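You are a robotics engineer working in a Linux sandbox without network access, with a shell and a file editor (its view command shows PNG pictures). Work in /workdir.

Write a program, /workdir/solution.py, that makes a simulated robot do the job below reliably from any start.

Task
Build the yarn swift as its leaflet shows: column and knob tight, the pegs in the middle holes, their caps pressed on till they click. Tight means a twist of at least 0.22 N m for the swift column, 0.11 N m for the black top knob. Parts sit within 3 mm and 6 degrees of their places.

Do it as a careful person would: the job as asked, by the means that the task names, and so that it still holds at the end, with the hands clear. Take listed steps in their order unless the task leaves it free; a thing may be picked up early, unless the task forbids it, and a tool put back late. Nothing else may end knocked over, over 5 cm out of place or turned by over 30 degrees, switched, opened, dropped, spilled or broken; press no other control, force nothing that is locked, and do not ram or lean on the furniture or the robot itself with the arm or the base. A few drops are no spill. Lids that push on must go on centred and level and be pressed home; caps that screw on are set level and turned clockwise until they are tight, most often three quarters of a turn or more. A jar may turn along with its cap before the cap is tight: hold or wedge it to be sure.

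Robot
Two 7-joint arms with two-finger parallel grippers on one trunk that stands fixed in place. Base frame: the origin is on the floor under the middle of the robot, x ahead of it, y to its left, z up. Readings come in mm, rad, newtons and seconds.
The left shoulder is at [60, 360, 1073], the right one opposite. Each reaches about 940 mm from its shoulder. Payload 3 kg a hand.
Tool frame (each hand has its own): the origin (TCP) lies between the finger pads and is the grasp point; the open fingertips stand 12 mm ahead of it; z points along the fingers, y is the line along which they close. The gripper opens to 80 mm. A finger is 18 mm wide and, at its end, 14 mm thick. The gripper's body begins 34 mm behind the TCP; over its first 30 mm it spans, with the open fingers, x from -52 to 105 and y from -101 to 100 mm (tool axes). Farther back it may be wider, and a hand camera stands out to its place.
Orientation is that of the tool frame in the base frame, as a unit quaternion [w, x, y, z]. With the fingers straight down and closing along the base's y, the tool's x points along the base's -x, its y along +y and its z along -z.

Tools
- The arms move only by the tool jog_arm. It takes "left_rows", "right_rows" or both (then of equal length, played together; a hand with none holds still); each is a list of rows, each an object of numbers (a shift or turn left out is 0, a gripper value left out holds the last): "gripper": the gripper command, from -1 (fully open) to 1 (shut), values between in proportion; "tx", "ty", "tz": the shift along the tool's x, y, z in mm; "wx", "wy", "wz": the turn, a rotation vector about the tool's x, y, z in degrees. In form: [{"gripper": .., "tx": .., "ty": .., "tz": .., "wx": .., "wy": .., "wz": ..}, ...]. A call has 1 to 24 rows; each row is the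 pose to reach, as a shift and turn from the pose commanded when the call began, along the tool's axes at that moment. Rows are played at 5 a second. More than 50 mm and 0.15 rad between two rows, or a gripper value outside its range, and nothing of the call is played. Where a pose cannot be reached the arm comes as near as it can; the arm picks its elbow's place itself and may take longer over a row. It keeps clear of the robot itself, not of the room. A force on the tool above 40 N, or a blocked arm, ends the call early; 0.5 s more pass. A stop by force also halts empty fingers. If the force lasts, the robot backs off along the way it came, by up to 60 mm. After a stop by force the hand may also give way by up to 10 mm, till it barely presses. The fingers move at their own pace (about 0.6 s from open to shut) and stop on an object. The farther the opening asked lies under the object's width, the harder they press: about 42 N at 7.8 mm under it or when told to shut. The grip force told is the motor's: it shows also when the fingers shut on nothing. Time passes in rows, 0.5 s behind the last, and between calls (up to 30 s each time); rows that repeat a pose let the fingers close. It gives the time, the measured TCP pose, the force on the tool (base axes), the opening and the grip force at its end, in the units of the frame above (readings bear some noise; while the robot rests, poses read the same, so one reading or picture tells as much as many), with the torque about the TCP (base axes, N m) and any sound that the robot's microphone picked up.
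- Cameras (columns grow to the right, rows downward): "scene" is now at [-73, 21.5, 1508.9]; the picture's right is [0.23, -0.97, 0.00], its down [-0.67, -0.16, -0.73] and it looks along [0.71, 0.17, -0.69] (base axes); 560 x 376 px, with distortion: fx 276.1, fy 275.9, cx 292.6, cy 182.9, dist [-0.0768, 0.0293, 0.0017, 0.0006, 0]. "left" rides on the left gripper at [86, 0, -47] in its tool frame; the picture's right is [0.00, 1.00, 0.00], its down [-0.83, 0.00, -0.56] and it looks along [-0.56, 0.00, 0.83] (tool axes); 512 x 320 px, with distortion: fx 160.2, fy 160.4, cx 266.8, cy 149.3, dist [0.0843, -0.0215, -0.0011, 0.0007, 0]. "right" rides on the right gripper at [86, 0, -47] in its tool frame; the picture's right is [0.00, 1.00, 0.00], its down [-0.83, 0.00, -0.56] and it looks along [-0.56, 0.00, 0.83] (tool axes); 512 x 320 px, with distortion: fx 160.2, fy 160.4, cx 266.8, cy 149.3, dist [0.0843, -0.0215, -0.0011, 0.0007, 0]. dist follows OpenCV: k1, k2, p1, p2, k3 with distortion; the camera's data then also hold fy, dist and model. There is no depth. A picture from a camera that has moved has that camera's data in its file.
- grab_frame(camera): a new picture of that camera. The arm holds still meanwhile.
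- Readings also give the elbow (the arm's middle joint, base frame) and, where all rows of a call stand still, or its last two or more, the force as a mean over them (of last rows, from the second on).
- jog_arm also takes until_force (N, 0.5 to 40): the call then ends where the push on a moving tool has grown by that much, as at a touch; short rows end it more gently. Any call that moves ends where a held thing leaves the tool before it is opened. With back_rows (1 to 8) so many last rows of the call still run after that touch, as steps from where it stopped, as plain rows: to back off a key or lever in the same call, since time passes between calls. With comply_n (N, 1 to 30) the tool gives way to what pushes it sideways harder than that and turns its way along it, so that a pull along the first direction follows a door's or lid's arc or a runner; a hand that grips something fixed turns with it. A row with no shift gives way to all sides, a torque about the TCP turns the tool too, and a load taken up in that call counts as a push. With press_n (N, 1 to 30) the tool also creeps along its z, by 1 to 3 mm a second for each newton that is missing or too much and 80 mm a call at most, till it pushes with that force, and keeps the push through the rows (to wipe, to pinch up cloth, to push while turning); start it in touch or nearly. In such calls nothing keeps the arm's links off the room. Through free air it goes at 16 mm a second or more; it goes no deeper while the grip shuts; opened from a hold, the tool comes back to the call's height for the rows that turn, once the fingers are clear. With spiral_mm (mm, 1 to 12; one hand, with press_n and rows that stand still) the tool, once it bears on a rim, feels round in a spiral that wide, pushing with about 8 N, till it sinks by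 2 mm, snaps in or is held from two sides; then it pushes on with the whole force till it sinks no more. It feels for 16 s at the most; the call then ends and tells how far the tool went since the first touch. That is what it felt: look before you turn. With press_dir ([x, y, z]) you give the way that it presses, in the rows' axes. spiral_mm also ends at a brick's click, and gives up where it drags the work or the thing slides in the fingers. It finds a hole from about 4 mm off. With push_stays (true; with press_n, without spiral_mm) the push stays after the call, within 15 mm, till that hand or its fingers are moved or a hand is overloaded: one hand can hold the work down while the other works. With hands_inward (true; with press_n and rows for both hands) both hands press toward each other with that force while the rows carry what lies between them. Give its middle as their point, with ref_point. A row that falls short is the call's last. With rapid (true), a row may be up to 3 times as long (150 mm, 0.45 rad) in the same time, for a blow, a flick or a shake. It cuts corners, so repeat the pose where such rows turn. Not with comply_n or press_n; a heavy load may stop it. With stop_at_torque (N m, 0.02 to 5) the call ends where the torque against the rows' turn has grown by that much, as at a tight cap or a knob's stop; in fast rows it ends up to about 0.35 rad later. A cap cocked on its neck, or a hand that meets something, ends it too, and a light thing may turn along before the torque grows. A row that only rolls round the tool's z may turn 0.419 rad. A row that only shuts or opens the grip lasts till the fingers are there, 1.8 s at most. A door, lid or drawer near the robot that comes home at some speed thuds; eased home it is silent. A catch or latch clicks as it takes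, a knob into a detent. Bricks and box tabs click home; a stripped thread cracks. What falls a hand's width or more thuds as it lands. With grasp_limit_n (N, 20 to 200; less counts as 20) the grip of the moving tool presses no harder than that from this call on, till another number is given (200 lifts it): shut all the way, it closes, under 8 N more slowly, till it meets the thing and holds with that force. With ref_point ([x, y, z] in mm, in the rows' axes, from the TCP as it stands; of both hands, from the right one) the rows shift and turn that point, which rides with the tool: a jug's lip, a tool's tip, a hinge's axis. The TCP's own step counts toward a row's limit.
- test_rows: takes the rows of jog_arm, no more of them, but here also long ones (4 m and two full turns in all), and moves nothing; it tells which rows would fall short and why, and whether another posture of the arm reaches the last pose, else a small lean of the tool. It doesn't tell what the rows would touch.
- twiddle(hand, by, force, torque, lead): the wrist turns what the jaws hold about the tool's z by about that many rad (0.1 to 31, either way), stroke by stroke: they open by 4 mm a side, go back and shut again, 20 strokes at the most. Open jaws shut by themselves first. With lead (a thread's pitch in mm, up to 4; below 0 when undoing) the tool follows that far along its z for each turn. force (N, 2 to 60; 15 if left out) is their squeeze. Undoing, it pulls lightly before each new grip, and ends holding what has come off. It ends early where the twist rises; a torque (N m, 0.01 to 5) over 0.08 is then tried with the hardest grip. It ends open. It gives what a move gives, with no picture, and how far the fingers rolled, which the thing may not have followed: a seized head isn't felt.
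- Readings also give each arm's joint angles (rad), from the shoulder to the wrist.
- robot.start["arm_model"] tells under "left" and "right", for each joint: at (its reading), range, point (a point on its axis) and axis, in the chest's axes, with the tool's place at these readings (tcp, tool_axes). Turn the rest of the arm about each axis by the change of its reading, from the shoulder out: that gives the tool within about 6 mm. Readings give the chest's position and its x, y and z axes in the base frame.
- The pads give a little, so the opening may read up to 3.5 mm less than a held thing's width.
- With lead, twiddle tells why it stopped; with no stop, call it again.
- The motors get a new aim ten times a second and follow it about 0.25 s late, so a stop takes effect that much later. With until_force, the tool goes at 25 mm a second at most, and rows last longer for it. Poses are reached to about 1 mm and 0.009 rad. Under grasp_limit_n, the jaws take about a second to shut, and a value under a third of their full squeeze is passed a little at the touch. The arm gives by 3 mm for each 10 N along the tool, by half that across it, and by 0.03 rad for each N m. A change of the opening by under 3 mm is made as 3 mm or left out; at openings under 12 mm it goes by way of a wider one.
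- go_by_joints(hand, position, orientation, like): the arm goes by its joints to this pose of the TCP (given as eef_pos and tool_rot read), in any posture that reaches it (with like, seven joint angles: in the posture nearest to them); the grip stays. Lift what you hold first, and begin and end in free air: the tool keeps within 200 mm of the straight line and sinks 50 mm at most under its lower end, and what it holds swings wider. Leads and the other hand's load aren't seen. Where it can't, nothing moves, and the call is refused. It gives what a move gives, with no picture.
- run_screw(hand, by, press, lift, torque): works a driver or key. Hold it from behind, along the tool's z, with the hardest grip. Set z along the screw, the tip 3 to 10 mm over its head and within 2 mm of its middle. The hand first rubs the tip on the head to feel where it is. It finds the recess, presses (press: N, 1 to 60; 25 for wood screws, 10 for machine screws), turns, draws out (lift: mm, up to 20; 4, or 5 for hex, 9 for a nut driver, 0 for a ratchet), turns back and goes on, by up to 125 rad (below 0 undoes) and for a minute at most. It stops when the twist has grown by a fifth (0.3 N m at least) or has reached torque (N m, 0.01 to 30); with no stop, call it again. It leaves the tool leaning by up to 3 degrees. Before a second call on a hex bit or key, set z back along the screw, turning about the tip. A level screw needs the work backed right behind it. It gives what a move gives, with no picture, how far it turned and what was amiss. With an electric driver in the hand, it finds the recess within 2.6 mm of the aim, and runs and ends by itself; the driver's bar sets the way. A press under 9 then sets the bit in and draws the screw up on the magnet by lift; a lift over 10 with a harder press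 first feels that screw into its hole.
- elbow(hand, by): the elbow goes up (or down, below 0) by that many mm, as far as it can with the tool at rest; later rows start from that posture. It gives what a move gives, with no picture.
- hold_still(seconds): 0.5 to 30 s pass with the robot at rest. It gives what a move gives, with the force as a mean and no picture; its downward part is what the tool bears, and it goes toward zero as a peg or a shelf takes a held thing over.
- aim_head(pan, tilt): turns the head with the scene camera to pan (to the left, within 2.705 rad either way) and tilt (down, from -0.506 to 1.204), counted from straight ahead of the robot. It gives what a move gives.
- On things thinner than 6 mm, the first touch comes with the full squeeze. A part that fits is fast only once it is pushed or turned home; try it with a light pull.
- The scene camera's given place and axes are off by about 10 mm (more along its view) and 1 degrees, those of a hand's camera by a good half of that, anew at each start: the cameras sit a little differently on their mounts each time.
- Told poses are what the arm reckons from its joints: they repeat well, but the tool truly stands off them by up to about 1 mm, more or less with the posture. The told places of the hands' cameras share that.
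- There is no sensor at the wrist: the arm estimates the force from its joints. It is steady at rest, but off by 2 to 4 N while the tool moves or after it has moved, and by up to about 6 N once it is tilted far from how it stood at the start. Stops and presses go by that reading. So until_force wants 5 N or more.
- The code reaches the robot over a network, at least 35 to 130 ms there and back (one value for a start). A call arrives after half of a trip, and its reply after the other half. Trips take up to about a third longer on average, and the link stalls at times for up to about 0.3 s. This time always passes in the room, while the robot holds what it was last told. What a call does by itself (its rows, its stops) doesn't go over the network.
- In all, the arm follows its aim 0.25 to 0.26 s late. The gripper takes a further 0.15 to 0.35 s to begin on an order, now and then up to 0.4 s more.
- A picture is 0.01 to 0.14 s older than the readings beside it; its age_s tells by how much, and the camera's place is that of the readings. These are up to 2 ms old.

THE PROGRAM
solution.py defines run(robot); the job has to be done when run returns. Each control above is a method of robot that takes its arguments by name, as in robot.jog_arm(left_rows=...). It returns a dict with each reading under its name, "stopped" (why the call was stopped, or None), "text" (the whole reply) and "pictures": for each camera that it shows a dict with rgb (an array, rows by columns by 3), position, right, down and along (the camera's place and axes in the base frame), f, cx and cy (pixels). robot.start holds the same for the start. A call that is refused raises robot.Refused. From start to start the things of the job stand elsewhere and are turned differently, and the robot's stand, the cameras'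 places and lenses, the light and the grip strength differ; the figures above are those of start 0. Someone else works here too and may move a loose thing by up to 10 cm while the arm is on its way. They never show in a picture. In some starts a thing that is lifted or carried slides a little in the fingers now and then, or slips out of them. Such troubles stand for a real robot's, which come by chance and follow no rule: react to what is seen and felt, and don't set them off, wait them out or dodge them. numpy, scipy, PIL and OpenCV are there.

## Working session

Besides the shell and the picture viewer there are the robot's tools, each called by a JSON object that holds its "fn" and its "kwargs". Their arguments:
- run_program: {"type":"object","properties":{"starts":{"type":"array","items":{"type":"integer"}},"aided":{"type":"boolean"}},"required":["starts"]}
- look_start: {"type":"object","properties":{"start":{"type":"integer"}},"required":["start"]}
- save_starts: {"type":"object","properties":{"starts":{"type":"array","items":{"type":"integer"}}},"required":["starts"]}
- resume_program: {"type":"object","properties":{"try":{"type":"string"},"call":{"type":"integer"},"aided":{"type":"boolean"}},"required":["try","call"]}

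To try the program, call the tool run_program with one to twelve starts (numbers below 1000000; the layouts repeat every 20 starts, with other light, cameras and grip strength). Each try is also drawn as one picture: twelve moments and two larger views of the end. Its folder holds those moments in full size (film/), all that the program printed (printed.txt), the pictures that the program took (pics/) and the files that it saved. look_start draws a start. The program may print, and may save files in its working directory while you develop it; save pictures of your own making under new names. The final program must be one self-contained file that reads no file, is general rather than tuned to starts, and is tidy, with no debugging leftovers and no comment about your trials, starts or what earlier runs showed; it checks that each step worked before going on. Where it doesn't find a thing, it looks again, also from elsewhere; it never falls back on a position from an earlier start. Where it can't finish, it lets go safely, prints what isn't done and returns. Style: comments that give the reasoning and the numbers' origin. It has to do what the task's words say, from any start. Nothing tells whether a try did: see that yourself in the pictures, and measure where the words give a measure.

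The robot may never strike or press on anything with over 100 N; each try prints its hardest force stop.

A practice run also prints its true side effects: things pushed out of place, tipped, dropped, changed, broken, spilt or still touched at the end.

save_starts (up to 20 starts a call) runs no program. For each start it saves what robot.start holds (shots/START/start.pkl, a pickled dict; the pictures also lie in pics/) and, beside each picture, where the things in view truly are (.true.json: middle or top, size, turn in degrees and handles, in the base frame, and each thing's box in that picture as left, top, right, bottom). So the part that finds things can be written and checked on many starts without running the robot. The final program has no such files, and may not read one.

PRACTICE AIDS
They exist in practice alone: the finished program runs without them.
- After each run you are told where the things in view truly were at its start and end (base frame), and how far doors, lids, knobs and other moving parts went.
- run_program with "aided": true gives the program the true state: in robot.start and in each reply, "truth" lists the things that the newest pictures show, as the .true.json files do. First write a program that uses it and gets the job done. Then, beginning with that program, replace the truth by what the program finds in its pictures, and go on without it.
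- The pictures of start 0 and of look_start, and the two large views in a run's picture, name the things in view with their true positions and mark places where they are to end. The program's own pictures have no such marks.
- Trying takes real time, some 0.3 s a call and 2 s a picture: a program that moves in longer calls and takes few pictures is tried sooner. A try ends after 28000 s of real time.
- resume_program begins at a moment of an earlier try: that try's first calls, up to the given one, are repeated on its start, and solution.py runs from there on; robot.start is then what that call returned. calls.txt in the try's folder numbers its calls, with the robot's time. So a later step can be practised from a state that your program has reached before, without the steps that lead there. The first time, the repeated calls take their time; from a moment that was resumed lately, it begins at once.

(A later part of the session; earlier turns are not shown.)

```bash
cd /workdir && cat src/e_table.py src/f_find.py src/g_arm.py
```

```text
# ---------------------------------------------------------------------------- finding the bench

def bench_candidates(views, count=3):
    """Likeliest poses of the bench, with their scores.  The pictures are flattened onto the
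    top's plane, where its front and side edges and the leaflet's foot form a known figure
    round a plain grey field with some reddish wood in it."""
    step, half = 5.0, 900.0
    centre = np.array([700.0, 100.0])
    grid = plane_grid(flat(*centre), (-half, half), (-half, half), step)
    size = grid.shape[0]
    fields, cover = np.zeros((size, size, 6), np.float32), np.zeros((size, size), np.float32)
    for view in views:
        image, valid = view.rectify(grid, cv2.GaussianBlur(np.log(view.rgb + 12), (0, 0), 0.7))
        valid = cv2.erode(valid.astype(np.uint8), np.ones((3, 3))).astype(np.float32)
        gx, gy = (cv2.Sobel(image, cv2.CV_32F, *d).mean(-1) / 8 for d in ((0, 1), (1, 0)))
        # Faint and strong edges count nearly alike: the light varies a great deal.
        power = gx * gx + gy * gy + 0.025 ** 2
        grey = np.exp(-(np.ptp(image, axis=-1) / 0.35) ** 2) * 0.025 ** 2 / power
        red = image[..., 0] - image[..., 1]
        wood = np.clip((red - np.median(red[valid > 0]) - 0.15) / 0.1, 0, 1)
        layers = [(gx * gx - gy * gy) / power, 2 * gx * gy / power,
                  gx / np.sqrt(power + 0.06 ** 2), gy / np.sqrt(power + 0.06 ** 2), grey, wood]
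        fields += np.stack(layers, -1) * valid[..., None]
        cover += valid
    fields /= np.maximum(cover, 1.5)[..., None]

    def mean_over(image, x_range, y_range):
        """For each place of the bench's corner, the mean over a box of the bench's frame."""
        (x0, x1), (y0, y1) = ([int(round(v / step)) for v in r] for r in (x_range, y_range))
        mean = cv2.blur(image, (y1 - y0 + 1, x1 - x0 + 1), anchor=(0, 0),
                        borderType=cv2.BORDER_CONSTANT)
        return np.roll(mean, (-x0, -y0), (0, 1))

    found = []
    for yaw in np.arange(-70, 70.1, 1.5) * DEG:
        c, s = math.cos(yaw), math.sin(yaw)
        middle = size / 2
        warp = np.array([[c, s, middle * (1 - c - s)], [-s, c, middle * (1 - c + s)]])
        f = [cv2.warpAffine(fields[..., k], warp, (size, size), flags=cv2.WARP_INVERSE_MAP
                            | cv2.INTER_LINEAR) for k in range(6)]
        across = f[0] * math.cos(2 * yaw) + f[1] * math.sin(2 * yaw)
        front, side = (cv2.blur(m, (3, 3)) for m in (across, -across))
        foot = cv2.blur(f[2] * c + f[3] * s, (3, 3))
        score = (mean_over(front, (0, 0), (0, TABLE_WIDTH))
                 + 2 * mean_over(foot, (LEAFLET_X, LEAFLET_X), LEAFLET_Y)
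                 + mean_over(side, (0, 450), (0, 0))
                 + mean_over(side, (0, 450), (TABLE_WIDTH, TABLE_WIDTH))
                 + mean_over(f[4], (10, LEAFLET_X - 10), (10, TABLE_WIDTH - 10)))
        # The feet and the rack cover about a tenth of the top's right and middle.
        for y_range in ((60, 250), (250, 480)):
            score += 7 * np.minimum(mean_over(f[5], (60, 300), y_range), 0.07)
        score = score[:-int(TABLE_DEPTH / step), :-int(TABLE_WIDTH / step)]
        i, j = np.unravel_index(score.argmax(), score.shape)
        corner = centre + rot(UP * yaw)[:2, :2] @ (np.array([i, j]) * step - half)
        found.append((float(score[i, j]), flat(*corner, yaw)))
    best = []
    for score, frame in sorted(found, key=lambda item: -item[0]):
        if all(apart(frame, other) > 90 for _, other in best):
            best.append((score, frame))
    return best[:count]


# ---------------------------------------------------------------------------- finding the parts

LYING_FLAT = np.array([6, 6, 0, 0, 0, 4 * DEG])   # the play of a thing on the bench
FROM_AFAR, FROM_NEAR = (8, 5, 3, 2, 1.5), (3, 3, 2, 1.5)    # search reaches of a fit, in pixels


def leaflet_on(frame, lean):
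    return Thing(LEAFLET, frame @ pose((LEAFLET_X + 1, sum(LEAFLET_Y) / 2, 0), rot((0, lean, 0))))


def footprint(kind, step=6.0):
    """Points all over the ground that a part covers, in its own frame."""
    length, width, _ = kind.size
    x, y = (np.linspace(-s / 2, s / 2, math.ceil(s / step) + 1) for s in (length, width))
    points = np.array([(a, b, 0.0) for a in x for b in y])
    if not kind.is_bar:
        points *= (width / 2 / np.maximum(np.linalg.norm(points, axis=1), width / 2))[:, None]
    return points


def overlaps(thing, other, depth=3.0):
    """Whether two things would stand in each other by more than that."""
    if abs(thing.place[2] - other.place[2]) > 30:
        return False
    points = apply(inv(other.pose) @ thing.pose, footprint(thing.kind))[:, :2]
    half = np.array(other.kind.size[:2]) / 2 - depth
    if other.kind.is_bar:
        return bool((np.abs(points) < half).all(1).any())
    return bool((np.linalg.norm(points, axis=1) < half[0]).any())


def guesses(views, bench, kind, count):
    """Places where a part's colour stands out in its size and form, once the pictures are
    flattened onto planes through that part."""
    step, start = 3.0, -30.0
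    length, width, height = kind.size
    total = cover = 0.0
    for level in {COLUMN: (8, 22, 36), PEG: (35, 55, 75)}.get(kind, [0.8 * height]):
        grid = plane_grid(bench.frame, (start, TABLE_DEPTH + 10), (start, TABLE_WIDTH + 30), step,
                          level)
        for view in views:
            image, valid = view.rectify(grid, view.likeness(kind.colour))
            valid[valid] = ~hidden_by(bench.leaflet, view.camera[:3, 3], grid[valid], 2.0)
            weight = valid / dot(*[grid - view.camera[:3, 3]] * 2)[..., 0]
            total, cover = total + weight * image, cover + weight
    mean = (total / (cover + 1e-6)).astype(np.float32)
    span = math.ceil((length / 2 + 12) / step)
    x, y = np.mgrid[-span:span + 1, -span:span + 1] * step
    yaws = np.arange(0, 180, 3) * DEG if kind.is_bar else [0.0]
    scores = []
    for yaw in yaws:
        c, s = math.cos(yaw), math.sin(yaw)
        beyond = (np.maximum(np.abs(c * x + s * y) - length / 2, np.abs(c * y - s * x) - width / 2)
                  if kind.is_bar else np.hypot(x, y) - width / 2)
        inner, outer = beyond < -1, (beyond > 2) & (beyond < 11)
        scores.append(cv2.filter2D(mean, -1, inner / inner.sum() - outer / outer.sum()))
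    score, yaw = np.max(scores, 0), np.take(yaws, np.argmax(scores, 0))
    score[:, int((TABLE_WIDTH + 12 - start) / step):] = 0    # the neighbour's table
    peaks = np.argwhere((score == cv2.dilate(score, np.ones((9, 9)))) & (score > 0.04))
    found = []
    for peak in sorted(map(tuple, peaks), key=lambda peak: -score[peak]):
        guess = Thing(kind, bench.frame @ flat(*(start + step * np.array(peak)), yaw[peak], 0))
        if len(found) < count and not any(overlaps(guess, other, 6.0) for other in found):
            found.append(guess)
    return found


def nearest_views(views, thing, count=5):
    shown = [view for view in views if view.project(thing.place[None])[1][0]]
    return sorted(shown, key=lambda view: math.dist(view.camera[:3, 3], thing.place))[:count]


def find(views, bench, kinds, scene):
    """Looks for one part of each listed kind that stands free on the bench.  All guesses are
    fitted and compete, so that a place goes to the kind that explains it best."""
    rated = []
    for kind in dict.fromkeys(kinds):
        for thing in guesses(views, bench, kind, kinds.count(kind) + (3 if kind.is_bar else 7)):
            if not any(overlaps(thing, other, 6.0) for other in scene):
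                near = nearest_views(views, thing)
                adjust(near, [[thing]], scene, LYING_FLAT, reaches=FROM_AFAR)
                rated.append((*support(near, thing, scene), thing))
    found, wanted = [], list(kinds)
    for score, seen, thing in sorted(rated, key=lambda item: -item[0]):
        free = not any(overlaps(thing, other) for other in scene + found)
        if thing.kind in wanted and score > 0.25 and seen > 8 and free:
            wanted.remove(thing.kind)
            found.append(thing)
    return found


def find_rack(views, bench, scene):
    """The rack with its four pegs, or nothing.  The pegs hide much of it, so it is found by
    them: any two neighbours in the row leave three ways to place it."""
    tips = guesses(views, bench, PEG, 14)
    rated = []
    for a, b in itertools.combinations(tips, 2):
        step = b.place - a.place
        if abs(np.linalg.norm(step) - RACK_PITCH) < 7:
            for middle in (a.place + k * step for k in (-0.5, 0.5, 1.5)):
                rack = Thing(RACK, flat(*middle[:2], math.atan2(step[1], step[0])))
                pegs = [Thing(PEG, rack.pose @ pose((x, 0, 6))) for x in RACK_HOLES]
                votes = sum(min(apart(peg.pose, tip.pose) for tip in tips) < 9 for peg in pegs)
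                if (not any(overlaps(rack, other) for other in scene)
                        and all(apart(rack.pose, group[0].pose) > 9 for _, group in rated)):
                    rated.append((votes, [rack, *pegs]))
    best, best_score = [], 0.25
    for _, group in sorted(rated, key=lambda item: -item[0])[:4]:
        near = nearest_views(views, group[0], 7)
        adjust(near, [group], scene + group, LYING_FLAT, reaches=FROM_AFAR)
        score = min(support(near, thing, scene + group)[0] for thing in group[1:])
        if score > best_score:
            best, best_score = group, score
    return best


# ---------------------------------------------------------------------------- the arms

DOWN = np.diag([-1.0, 1.0, -1.0])
# From the arm model: shoulder to elbow, elbow to wrist, wrist to the tool's axis, along that
# axis to the TCP, and the angle between the elbow-wrist line and the forearm's own axis.
UPPER_ARM, FOREARM, WRIST_OFFSET, TOOL_LENGTH, FOREARM_KINK = 326.6, 392.8, 88.0, 207.0, 0.211
ROLL_MIDDLE, ROLL_HALF_RANGE = -0.785, 2.862
ROW_TURN, ROW_ROLL = 0.14, 0.40    # just under jog_arm's limits for one row


def tool_pose(position, yaw, tilt=0.0):
    """Fingers down with the camera facing along `yaw`; a positive tilt raises the camera."""
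    return pose(position, rot(UP * yaw) @ rot((0, tilt, 0)) @ DOWN)


def yaw_and_lean(m):
    """A tool's orientation as a turn about the vertical and then a lean (rotation vector)."""
    axis = cross(-UP, m[:3, 2])
    lean = unit(axis) * math.atan2(np.linalg.norm(axis), -m[2, 2])
    level = rot(-lean) @ m[:3, :3]
    return math.atan2(-level[1, 0], -level[0, 0]), lean


@dataclass
class Posture:
    wrist: np.ndarray
    elbow: np.ndarray
    wrist_axis: np.ndarray
    slack: np.ndarray    # how far the arm is from being stretched
    bend: np.ndarray
    roll: np.ndarray     # from the middle of the last joint's range

    def possible(self, slack):
        return ((self.slack > slack) & (self.slack < 480) & (self.bend > -0.4) & (self.bend < 2.8)
                & (np.abs(self.roll) < ROLL_HALF_RANGE - 0.2))


class Hand:
    """One arm: what it can reach, its readings and its elementary moves."""

    def __init__(self, robot, name):
        self.robot, self.name = robot, name
        self.side = 1 if name == "left" else -1
        self.shoulder = np.array([60.0, 360.0 * self.side, 1073.0])
        self.mount = NOMINAL_MOUNT.copy()
        self.load = None               # the part that it holds, posed in the tool's frame
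        self.read(robot.start)
        self.aim = self.pose.copy()    # the commanded pose, from which jog_arm's rows count

    def posture(self, poses):
        """Wrist and elbow places, the wrist's axis, its bend and the last joint's roll, with
        the elbow up."""
        x, z = poses[..., :3, 0], poses[..., :3, 2]
        flange = poses[..., :3, 3] - TOOL_LENGTH * z - self.shoulder
        offset = in_plane = unit(cross(z, cross(UP, unit(flange * (1, 1, 0)))))
        for _ in range(3):
            wrist = flange - WRIST_OFFSET * offset
            span, along = np.linalg.norm(wrist, axis=-1, keepdims=True), unit(wrist)
            up = unit(UP - along[..., 2:] * along)
            angle = np.arccos(np.clip((FOREARM ** 2 + span ** 2 - UPPER_ARM ** 2)
                                      / (2 * FOREARM * span), -1, 1))
            axis = np.cos(angle + FOREARM_KINK) * along - np.sin(angle + FOREARM_KINK) * up
            across = axis - dot(axis, z) * z
            sign = np.where(dot(across, in_plane) < 0, -1, 1)
            offset = unit(sign * across + 0.1 * in_plane)
        elbow = wrist - FOREARM * (np.cos(angle) * along - np.sin(angle) * up)
        bend = sign * np.arccos(np.clip(dot(axis, z), -1, 1))
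        roll = self.side * np.arctan2(dot(cross(offset, x), z), -dot(offset, x))
        return Posture(wrist + self.shoulder, elbow + self.shoulder, cross(offset, z),
                       UPPER_ARM + FOREARM - span[..., 0], bend[..., 0],
                       wrap(roll[..., 0] - ROLL_MIDDLE))

    def reaches(self, poses, slack=0.0):
        return self.posture(poses).possible(slack)

    def bearing(self, point):
        return math.atan2(point[1] - self.shoulder[1], point[0] - self.shoulder[0])

    def between(self, start, end, step, step_turn=ROW_TURN):
        """Poses along a straight move that eases in and out.  The hand turns the way round
        that its last joint allows."""
        (yaw, lean), (end_yaw, end_lean) = yaw_and_lean(start), yaw_and_lean(end)
        rolls = self.posture(np.array([start, end])).roll
        expected = (self.side * (rolls[1] - rolls[0])
                    + wrap(self.bearing(end[:3, 3]) - self.bearing(start[:3, 3])))
        turn = expected + wrap(end_yaw - yaw - expected)
        shift = end[:3, 3] - start[:3, 3]
        rows = max(np.linalg.norm(shift) / step,
                   math.hypot(turn, np.linalg.norm(end_lean - lean)) / step_turn)
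        steps = [1.0] if rows <= 0.5 else [0.5] + [1.0] * math.ceil(rows - 1) + [0.5]
        return [pose(start[:3, 3] + f * shift,
                     rot(lean + f * (end_lean - lean)) @ rot(UP * (yaw + f * turn)) @ DOWN)
                for f in np.cumsum(steps) / sum(steps)]

    def read(self, reply):
        w, *xyz = reply[self.name + "_tool_rot"]
        self.pose = pose(reply[self.name + "_eef_pos"], Rotation.from_quat([*xyz, w]).as_matrix())
        self.opening = reply[self.name + "_opening"]
        self.force = np.array(reply[self.name + "_ft_force"], float)
        self.twist = reply[self.name + "_wrist_torque"][2]
        self.elbow = np.array(reply[self.name + "_elbow"], float)
        self.stopped, self.text = reply["stopped"], reply["text"]

    def send(self, rows, **options):
        self.read(self.robot.jog_arm(**{self.name + "_rows": rows}, **options))

    def play(self, poses, width=None, **options):
        """Goes through the poses; False if the robot stopped on the way."""
        while poses:
            # 21 rows keep the turn of one call under half a revolution.
            batch, poses = poses[:21], poses[21:]
            rows = []
            for step in inv(self.aim) @ np.array(batch):
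                values = [*step[:3, 3], *rotvec(step) / DEG]
                rows.append(dict(zip(("tx", "ty", "tz", "wx", "wy", "wz"), map(float, values))))
            if width is not None:
                rows[0]["gripper"] = 1 - width / 40
            self.send(rows, **options)
            self.aim = self.pose.copy() if self.stopped else batch[-1]
            if self.stopped:
                return False
        return True

    def error(self, goal):
        """Distance from a pose, with a degree counted as a millimetre."""
        off = inv(goal) @ self.pose
        return max(np.linalg.norm(off[:3, 3]), np.linalg.norm(rotvec(off)) / DEG)

    def move(self, *goals, step=40.0, width=None, **options):
        """A move through free air by straight legs; raises Trouble if it doesn't get there."""
        poses = []
        for start, end in zip((self.aim, *goals), goals):
            # The arm lags behind its aim; a row's rest at each corner keeps it from cutting across.
            if not np.allclose(start, end, atol=1e-3) or not poses:
                poses += poses[-1:] + self.between(start, end, step)
        for _ in range(3):
            if not self.play(poses, width, **options):
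                raise Trouble(f"the {self.name} hand was stopped: {self.stopped}")
            if self.error(goals[-1]) < 2.0:
                # The arm rests within half a millimetre of its aim, either way, so leaning the
                # reckoned aim toward the readings averages both the scatter and the drift out.
                off = inv(self.aim) @ self.pose
                self.aim = self.aim @ pose(0.3 * off[:3, 3], rot(0.3 * rotvec(off)))
                return
            self.aim = self.pose.copy()
            poses = self.between(self.aim, goals[-1], min(step, 15.0))
            poses.append(poses[-1])
        raise Trouble(f"the {self.name} hand fell short by {self.error(goals[-1]):.0f} mm")

    def glide(self, goal, step, **options):
        """A slow, straight move that may end against something."""
        return self.play(self.between(self.aim, goal, step) + [goal], **options)

    def lag(self):
        """How far the hand is held up over its aim."""
        return self.pose[2, 3] - self.aim[2, 3]

    def roll(self, angle, advance=0.0):
        """Turns about the tool's axis (clockwise from above) and advances along it."""
        count = max(math.ceil(abs(angle) / ROW_ROLL), 1)
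        self.send([{"wz": angle / DEG * k / count, "tz": advance * k / count}
                   for k in range(1, count + 1)])
        self.aim = self.aim @ pose((0, 0, advance), rot(UP * angle))
        if self.stopped:
            self.aim = self.pose.copy()
            raise Trouble(f"the {self.name} hand was stopped: {self.stopped}")

    def roll_to(self, goal):
        """Goes to an upright pose that differs from the present one mostly by a roll."""
        rolls = self.posture(np.array([self.aim, goal])).roll
        self.roll(self.side * (rolls[0] - rolls[1]))
        self.move(goal, step=5)

    def press(self, force):
        """Sinks by small steps till it pushes that hard; the arm gives 0.3 mm per N or more."""
        free = self.force[2]
        for _ in range(20):
            missing = force - (self.force[2] - free)
            if missing < 2 or not self.glide(raised(self.aim, -np.clip(0.3 * missing, 1, 3)), 6):
                return

    def raise_elbow(self):
        """The arm lets its elbow wander; reach and clearances are reckoned with it up."""
        if math.dist(self.elbow, self.posture(self.pose).elbow) > 45:
            self.read(self.robot.elbow(hand=self.name, by=200))

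    def holds(self, kind):
        """The pads give, so a held part reads up to 3.5 mm narrower than it is."""
        return -4 < self.opening - kind.grip_width < 2

    def grip(self, width=0.0, limit=200.0):
        self.send([{"gripper": 1 - width / 40}], grasp_limit_n=limit)

    def look(self):
        return View(self.robot.grab_frame(camera=self.name)["pictures"][self.name], self)
```

```bash
cd /workdir && cat src/h_room.py src/j_swift.py src/k_survey.py
```

```text
# ---------------------------------------------------------------------------- keeping clear

def box_points(xs, ys, zs):
    return np.array(list(itertools.product(xs, ys, zs)), float)


# Points on the gripper in the tool's frame: palm, its far corners, the plug on one side, and
# the camera with its bracket on the other.  The wrist and forearm are taken as balls.
BODY_POINTS = np.vstack([box_points((-21, -7, 7, 21), np.linspace(-101, 101, 17), (-34,)),
                         box_points((-24, 24), np.linspace(-101, 101, 13), (-70, -105)),
                         box_points((-30, 30), (60, 93), (-145,)),
                         box_points((-53, -38), (-16, 0, 16), (-45, -77)),
                         box_points((36, 52), (-12, 0, 12), (-55,)),
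                         box_points((66, 80, 95, 110), (-15, 0, 15), (-31, -68))])
FINGER_GAP, BODY_GAP, BALL = 1.5, 5.0, 53.0    # the least that is kept; a ball's radius is 50
# The next table holds another kit.  Its nearest tall parts (x, y, radius; up to 115 high) and its
# leaflet, measured in the bench's frame:
NEXT_KIT = ((107, 727, 20), (197, 714, 20), (278, 724, 13))
NEXT_LEAFLET = pose((306, 946, 0), rot((0, 7 * DEG, 0)))
CELL, MAP_X, MAP_Y = 2.5, (-250.0, 600.0), (-350.0, 950.0)


@functools.lru_cache
def finger_points(opening):
    half = opening / 2
    one = np.vstack([box_points((-9, -3, 3, 9), (half, half + 7, half + 14), (12,)),
                     box_points((-10, 0, 10), (half, half + 16), (0, -8)),
                     box_points((-11, 0, 11), (half + 22,), (-16,)),
                     box_points((-11, 0, 11), (half + 27,), (-26,))])
    return np.vstack([one, one * (1, -1, 1)])


class Bench:
    """The bench with what stands fixed round it, as height maps for fingers, body and balls:
    each obstacle is widened by the gap to be kept, plus a margin."""

    def __init__(self, frame, leaflet, margin):
        self.frame, self.leaflet, self.margin = frame, leaflet, margin
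        grid = plane_grid(np.eye(4), MAP_X, MAP_Y, CELL)
        x, y = grid[..., 0], grid[..., 1]
        self.maps = np.zeros((3, *x.shape), np.float32)
        for height, gap in zip(self.maps, np.add((FINGER_GAP, BODY_GAP, BALL), 2 * margin)):
            height[y > TABLE_WIDTH + 20 - gap] = 30
            height[y > TABLE_WIDTH + 85 - gap] = 70
            for post_x, post_y, radius in NEXT_KIT:
                height[np.hypot(x - post_x, y - post_y) < radius + gap] = 120
            for sheet in (inv(frame) @ leaflet.pose, NEXT_LEAFLET):
                local = apply(inv(flat(*sheet[:2, 3], yaw_of(sheet), 0)), grid)
                beside = np.maximum(np.abs(local[..., 1]) - LEAFLET.size[1] / 2, 0)
                back = local[..., 0] + 2 + np.sqrt(np.maximum(gap ** 2 - beside ** 2, 0))
                face = np.minimum(back / math.tan(max(tilt_of(sheet) - DEG, DEG)), 310)
                np.maximum(height, face * (beside < gap), out=height)
            height[x > TABLE_DEPTH + 5 - gap] = 2000    # the wall
        self.maps[2] += BALL

    def tight(self):
        return Bench(self.frame, self.leaflet, 0.0)


@functools.lru_cache(maxsize=200)
def relief(kind, pose_bytes, margin):
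    """The three height maps of a part at a pose in the bench's frame, and the window of the
    bench's maps that they belong in."""
    pieces, m = [], np.frombuffer(pose_bytes).reshape(4, 4)
    for low, high, is_round in kind.shape.solids:
        corners = apply(m, box_points(*zip(low, high)))
        upright = is_round and tilt_of(m) < 0.2
        outline = corners.mean(0, keepdims=True) if upright else corners
        pieces.append((corners[:, 2].max(), (outline[:, :2] - (MAP_X[0], MAP_Y[0])) / CELL,
                       upright * (high[0] - low[0]) / 2 + margin))
    spread, pad = np.vstack([outline for _, outline, _ in pieces]), (BALL + margin + 20) / CELL
    size = np.diff([MAP_X, MAP_Y])[:, 0] / CELL
    first = np.clip(spread.min(0) - pad, 0, size - 1).astype(int)
    last = np.clip(spread.max(0) + pad, 1, size).astype(int)
    maps = np.zeros((3, *(last - first)), np.float32)
    # A ball's underside is followed in steps.
    rings = (0, 18, 30, 39, 46, 50, BALL)
    layers = ([(FINGER_GAP, 0)], [(BODY_GAP, 0)],
              [(outer, math.sqrt(BALL ** 2 - inner ** 2)) for inner, outer in zip(rings, rings[1:])])
    for height, steps in zip(maps, layers):
        grown = [(top + up, outline, (radius + gap) / CELL)
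                 for top, outline, radius in pieces for gap, up in steps]
        for top, outline, radius in sorted(grown, key=lambda piece: piece[0]):
            cells = ((outline - first)[:, ::-1] * 16).astype(np.int32)
            if len(cells) == 1:
                cv2.circle(height, cells[0].tolist(), int(radius * 16), top, -1, shift=4)
            else:
                hull = cv2.convexHull(cells)
                cv2.fillConvexPoly(height, hull, top, shift=4)
                cv2.polylines(height, [hull], True, top, max(round(2 * radius), 1), shift=4)
    return maps, (slice(None), *map(slice, first, last))


class Room:
    """The bench with some things on it.  Nothing is taken to overhang, so whatever is clear at
    a pose is also clear all the way up from it."""

    def __init__(self, bench, things):
        self.bench, self.into, self.maps = bench, inv(bench.frame), bench.maps.copy()
        for thing in things:
            maps, window = relief(thing.kind, (self.into @ thing.pose).tobytes(), bench.margin)
            np.maximum(self.maps[window], maps, out=self.maps[window])

    def headroom(self, points, layer):
        """Least height of each row of points (in the bench's frame) over what is under them."""
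        height = self.maps[layer]
        i, j = ((points[..., k] * (1 / CELL) + (0.5 - low / CELL)).astype(np.int32).clip(0, n - 1)
                for k, low, n in zip((0, 1), (MAP_X[0], MAP_Y[0]), height.shape))
        return (points[..., 2] - height.take(i * height.shape[1] + j)).min(-1)

    def riding(self, poses, points, layer):
        """The same for points that ride on each of some poses."""
        m = (self.into @ poses)[:, :3].astype(np.float32)
        spread = m.reshape(-1, 4) @ np.vstack([points.T, np.ones(len(points))]).astype(np.float32)
        return self.headroom(spread.reshape(-1, 3, len(points)).transpose(0, 2, 1), layer)

    def clear(self, hand, poses, opening, slack=4.0, above=0.0, load=None):
        """Which tool poses a hand can take with that much room left under it and under the
        points of its load."""
        arm = hand.posture(poses)
        good = arm.possible(slack)
        # The wrist's housing and the forearm's bridge stand out to the arm's left.
        back = unit(arm.elbow - arm.wrist)
        balls = [arm.wrist + a * arm.wrist_axis + b * back
                 for a, b in ((-10, 0), (30, 0), (75, 0), (60, 80), (60, 160), (0, 260))]
        balls += [poses[:, :3, 3] - z * poses[:, :3, 2] for z in (160, 210, 260)]
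        good &= self.headroom(apply(self.into, np.stack(balls, 1)), 2) > above
        for points, layer, least in ((finger_points(opening), 0, above),
                                     (BODY_POINTS, 1, above + 5), (load, 1, above)):
            if points is not None and good.any():
                good[good] = self.riding(poses[good], points, layer) > least
        return good

    def route(self, hand, goal, opening, load=None):
        """Corners of a way for the hand: up, across as low as is clear, and down.  If the
        leaflet or the arm's reach forbids that, the way bends toward the front of the bench."""
        start = hand.aim
        lowest = max(min(start[2, 3], goal[2, 3]), TABLE_Z + 50)
        front = -self.bench.frame[:3, 0]
        for back, level in itertools.product((0, 50, 100, 160, 240), lowest + np.arange(0, 330, 22)):
            ends = [drawn_in(hand, raised(m, max(level - m[2, 3], 0))) for m in (start, goal)]
            bends = [shifted(m, back * front) for m in ends] if back else []
            for corners in ([ends[0], *bends, ends[1]], [ends[0], *bends[:1], ends[1]],
                            [ends[0], *bends[1:], ends[1]])[:3 if back else 1]:
                way = [m for a, b in zip(corners, corners[1:]) for m in hand.between(a, b, 12, 0.07)]
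                if self.clear(hand, np.array(corners[:1] + way), opening, 2.0, 18.0, load).all():
                    return corners + [goal]
        raise Trouble(f"no clear way for the {hand.name} hand")


def drawn_in(hand, m, slack=5.0):
    """The pose, pulled toward the shoulder as far as it takes to reach it."""
    for _ in range(3):
        short = max(slack - hand.posture(m).slack, 0)
        m = shifted(m, -1.05 * short * heading(hand.bearing(m[:3, 3])))
    return m


# ---------------------------------------------------------------------------- the swift

# What each part sits on, and how far it can shift and turn there: the holes and notches are
# about 0.8 wider than what goes in them, and the arms spin and rock on the ring.
BEARERS = {CROSS_FOOT: [STUDDED_FOOT], COLUMN: [STUDDED_FOOT], RING: [COLUMN], PALE_ARM: [COLUMN],
           DARK_ARM: [PALE_ARM], WASHER: [COLUMN], KNOB: [COLUMN], PEG: [PALE_ARM, DARK_ARM],
           CAP: [PEG]}
PLAY = {kind: np.array([0.3, 0.3, 0.2, 0, 0, 0]) for kind in ORDER} | {
    STUDDED_FOOT: np.array([4, 4, 0.3, 0, 0, 3 * DEG]),
    CROSS_FOOT: np.array([0.3, 0.3, 0.2, 0, 0, DEG]),
    PALE_ARM: np.array([0.3, 0.3, 0.3, DEG, DEG, 4 * DEG]),
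    DARK_ARM: np.array([0.2, 0.2, 0.2, 0, 0.5 * DEG, DEG]),
    PEG: np.array([0.3, 0.3, 0.3, 2 * DEG, 2 * DEG, 0])}


class Swift:
    """All seats of the swift, filled or not, each riding on the part that bears it."""

    def __init__(self, site):
        self.parts = seats_at(site)
        self.foot, self.bearer, self.offset = self.parts[0], {}, {}
        for part in self.parts[1:]:
            offsets = {other: apply(inv(other.pose), part.place) for other in self.parts
                       if other.kind in BEARERS[part.kind]}
            bearer = min(offsets, key=lambda other: np.abs(offsets[other][:2]) @ (1, 2))
            self.bearer[part], self.offset[part] = bearer, offsets[bearer]

    def part(self, kind):
        return next(part for part in self.parts if part.kind is kind)

    def built(self):
        return [part for part in self.parts if part.present]

    def empty_seats(self):
        return [part for part in self.parts if not part.present]

    def with_riders(self, part):
        return [part] + [rider for other in self.parts if self.bearer.get(other) is part
                         for rider in self.with_riders(other)]

    def move(self, part, new_pose):
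        change = new_pose @ inv(part.pose)
        for rider in self.with_riders(part):
            rider.pose = change @ rider.pose

    def settle(self):
        """Puts each part in the middle of its play; only turns and the pegs' leans are kept."""
        self.move(self.foot, flat(*self.foot.place[:2], yaw_of(self.foot.pose)))
        for part, bearer in self.bearer.items():
            turn = inv(bearer.pose) @ part.pose
            turn = turn[:3, :3] if part.kind is PEG else rot(UP * yaw_of(turn))
            self.move(part, bearer.pose @ pose(self.offset[part], turn))

    def fit(self, views, scene, looser=0.0):
        """Corrects all poses.  If the feet or the arms don't fit, they have probably turned."""
        def fit_all():
            self.settle()
            best_fit(views, [self.with_riders(part) for part in self.built()], scene,
                     [PLAY[part.kind] + looser for part in self.built()], (FROM_NEAR, FROM_AFAR))

        fit_all()
        for kinds in ((STUDDED_FOOT, CROSS_FOOT), (PALE_ARM, DARK_ARM)):
            bars = [part for part in self.built() if part.kind in kinds]
            if bars and max(support(views, bar, scene)[0] for bar in bars) < 0.3:
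                known, turns = bars[0].pose, np.arange(-60, 31, 2) * DEG
                scores = []
                for turn in turns:
                    self.move(bars[0], known @ flat(0, 0, turn, 0))
                    scores.append(sum(tint(views, bar, scene) for bar in bars))
                self.move(bars[0], known @ flat(0, 0, turns[np.argmax(scores)], 0))
                fit_all()

    def askew(self):
        """How far the arms are turned from lying along the feet."""
        return wrap(yaw_of(self.part(PALE_ARM).pose) - yaw_of(self.foot.pose), math.pi / 2)


# ---------------------------------------------------------------------------- the survey

BARS = [CROSS_FOOT, STUDDED_FOOT, PALE_ARM, DARK_ARM]
SMALL_PARTS = [COLUMN, KNOB, RING, WASHER, CAP, CAP, CAP, CAP]
# Where each hand looks from, in the bench's frame: x, y, height and the camera's heading.
OVERVIEWS = {"left": ((90, 540, 230, 0), (110, 300, 230, 0), (260, 440, 180, 0)),
             "right": ((90, 230, 230, 0), (130, 20, 200, 0), (310, 60, 160, 10 * DEG))}
MORE_VIEWS = [(x, y, 150, yaw * DEG) for yaw in (0, 80, -80) for x in (270, 120)
              for y in (70, 330, 590)]
UNSEEN = Kind("anything", Shape().bar(TABLE_DEPTH, TABLE_WIDTH, 95), None,
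              (TABLE_DEPTH, TABLE_WIDTH, 95), 0, 0)


def parking(hand):
    """Beside the body, clear of the bench, of the other arm and of the head's view."""
    return tool_pose((360, 470 * hand.side, 1040), 0)


class Survey:
    """Finds the bench, calibrates the hands' cameras and finds every part."""

    def __init__(self, robot):
        self.robot = robot
        self.hands = [Hand(robot, name) for name in HANDS]
        self.bench, self.things, self.busy = None, [], None

    def scene(self):
        return [self.bench.leaflet, *self.things]

    def room(self, *left_out):
        return Room(self.bench, [t for t in self.things if t not in left_out])

    def unseen_room(self):
        """The room as it must be taken while any part may stand anywhere."""
        middle = self.bench.frame @ pose((TABLE_DEPTH / 2, TABLE_WIDTH / 2, 0))
        return Room(self.bench, self.things + [Thing(UNSEEN, middle)])

    def look(self, hand):
        return hand.look().balance(self.bench)

    def go(self, hand, goal, room, width=None):
        """Takes a hand to a pose, once the other one has made way."""
        if self.busy not in (None, hand):
            self.park(room)
        self.busy = hand
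        load = apply(hand.load.pose, ground(hand.load.kind, 0)) if hand.load else None
        first, *corners = room.route(hand, goal, max(hand.opening, width or 0), load)
        # The fingers only move once they are clear of everything.
        if apart(first, hand.aim) + abs(first[2, 3] - hand.aim[2, 3]) > 1:
            hand.move(first)
        hand.raise_elbow()
        hand.move(*corners, width=width)

    def park(self, room):
        if self.busy is not None:
            self.go(self.busy, parking(self.busy), room)
            self.busy = None

    def look_from(self, hand, x, y, height, yaw):
        """A picture from as near to this place as the hand can get; None if it can't."""
        room = self.unseen_room()
        goal = tool_pose(apply(self.bench.frame, (x, y, height)), yaw + yaw_of(self.bench.frame))
        goal = drawn_in(hand, goal, 25.0)
        for back, up in itertools.product((0, 30, 60, 100), (0, 30)):
            m = shifted(goal, up * UP - back * self.bench.frame[:3, 0])
            if room.clear(hand, m[None], 80, above=18.0)[0]:
                self.go(hand, m, room, 80)
                return [self.look(hand)]
        return []

    def find_bench(self):
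        views = [View(self.robot.start["pictures"]["scene"])]
        for hand in self.hands:
            views.append(View(self.robot.start["pictures"][hand.name], hand))
            hand.move(parking(hand), step=45.0)
        views[0] = View(self.robot.grab_frame(camera="scene")["pictures"]["scene"])
        score, frame = bench_candidates(views)[0]
        # Until the cameras are calibrated, the bench may be 30 mm off and the leaflet upright.
        self.bench = Bench(frame, leaflet_on(frame, 3 * DEG), 15.0)
        return score

    def calibrate(self, hand):
        """Fits the camera's mount.  As the wrist turns, a wrong mount makes the bars seem to
        move, and at a wrong height they seem too long or too short."""
        views = [v for place in OVERVIEWS[hand.name] for v in self.look_from(hand, *place)]
        frame, bars = self.bench.frame, []
        for kind in BARS:
            bars += [guess for guess in guesses(views, self.bench, kind, 3)
                     if not any(overlaps(guess, other) for other in bars)][:1]
        groups, scene = [[bar] for bar in bars], self.scene()
        adjust(views, groups, scene, 2 * LYING_FLAT, reaches=(8, 5))
        x, y = (170, 420) if hand.name == "left" else (170, 240)
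        bearing = hand.bearing(apply(frame, (x, y, 0))) - yaw_of(frame)
        for turn in (90, 0, -90, -180):
            views += self.look_from(hand, x, y, 130, bearing + hand.side * turn * DEG)
        adjust(views, groups, scene, 2 * LYING_FLAT, hand, (20, 14, 10, 7, 5, 3))
        return views

    def fit_bench(self, views):
        top, leaflet = Thing(BENCH, self.bench.frame), leaflet_on(self.bench.frame, 11 * DEG)
        scene = [leaflet, *self.things]
        adjust(views, [[top, leaflet]], scene, np.array([20, 20, 0, 0, 0, 3 * DEG]),
               reaches=(12, 8, 5, 3))
        adjust(views, [[leaflet]], scene, np.array([5, 8, 0, 0, 5 * DEG, DEG]),
               reaches=(12, 8, 5, 3, 2))
        adjust(views, [[top]], scene, LYING_FLAT)
        self.bench = Bench(top.pose, leaflet, 2.0)

    def find_parts(self, views):
        """Adds the parts that are still missing; returns the kinds that weren't found."""
        def missing(kinds):
            kinds = list(kinds)
            for thing in self.things:
                if thing.kind in kinds:
                    kinds.remove(thing.kind)
            return kinds

        self.things += find(views, self.bench, missing(BARS), self.scene())
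        if missing([RACK]):
            self.things += find_rack(views, self.bench, self.scene())
        self.things += find(views, self.bench, missing(SMALL_PARTS), self.scene())
        return missing([*BARS, RACK, *SMALL_PARTS])

    def survey(self):
        self.find_bench()
        views = []
        for hand in self.hands:
            views += self.calibrate(hand)
            self.fit_bench(views)
        missing = self.find_parts(views)
        for hand in self.hands:
            own = [view for view in views if view.hand is hand]
            groups = [[t] for t in self.things if t.kind is not RACK]
            adjust(own, groups, self.scene(), LYING_FLAT / 3, hand)
        return views, missing
```

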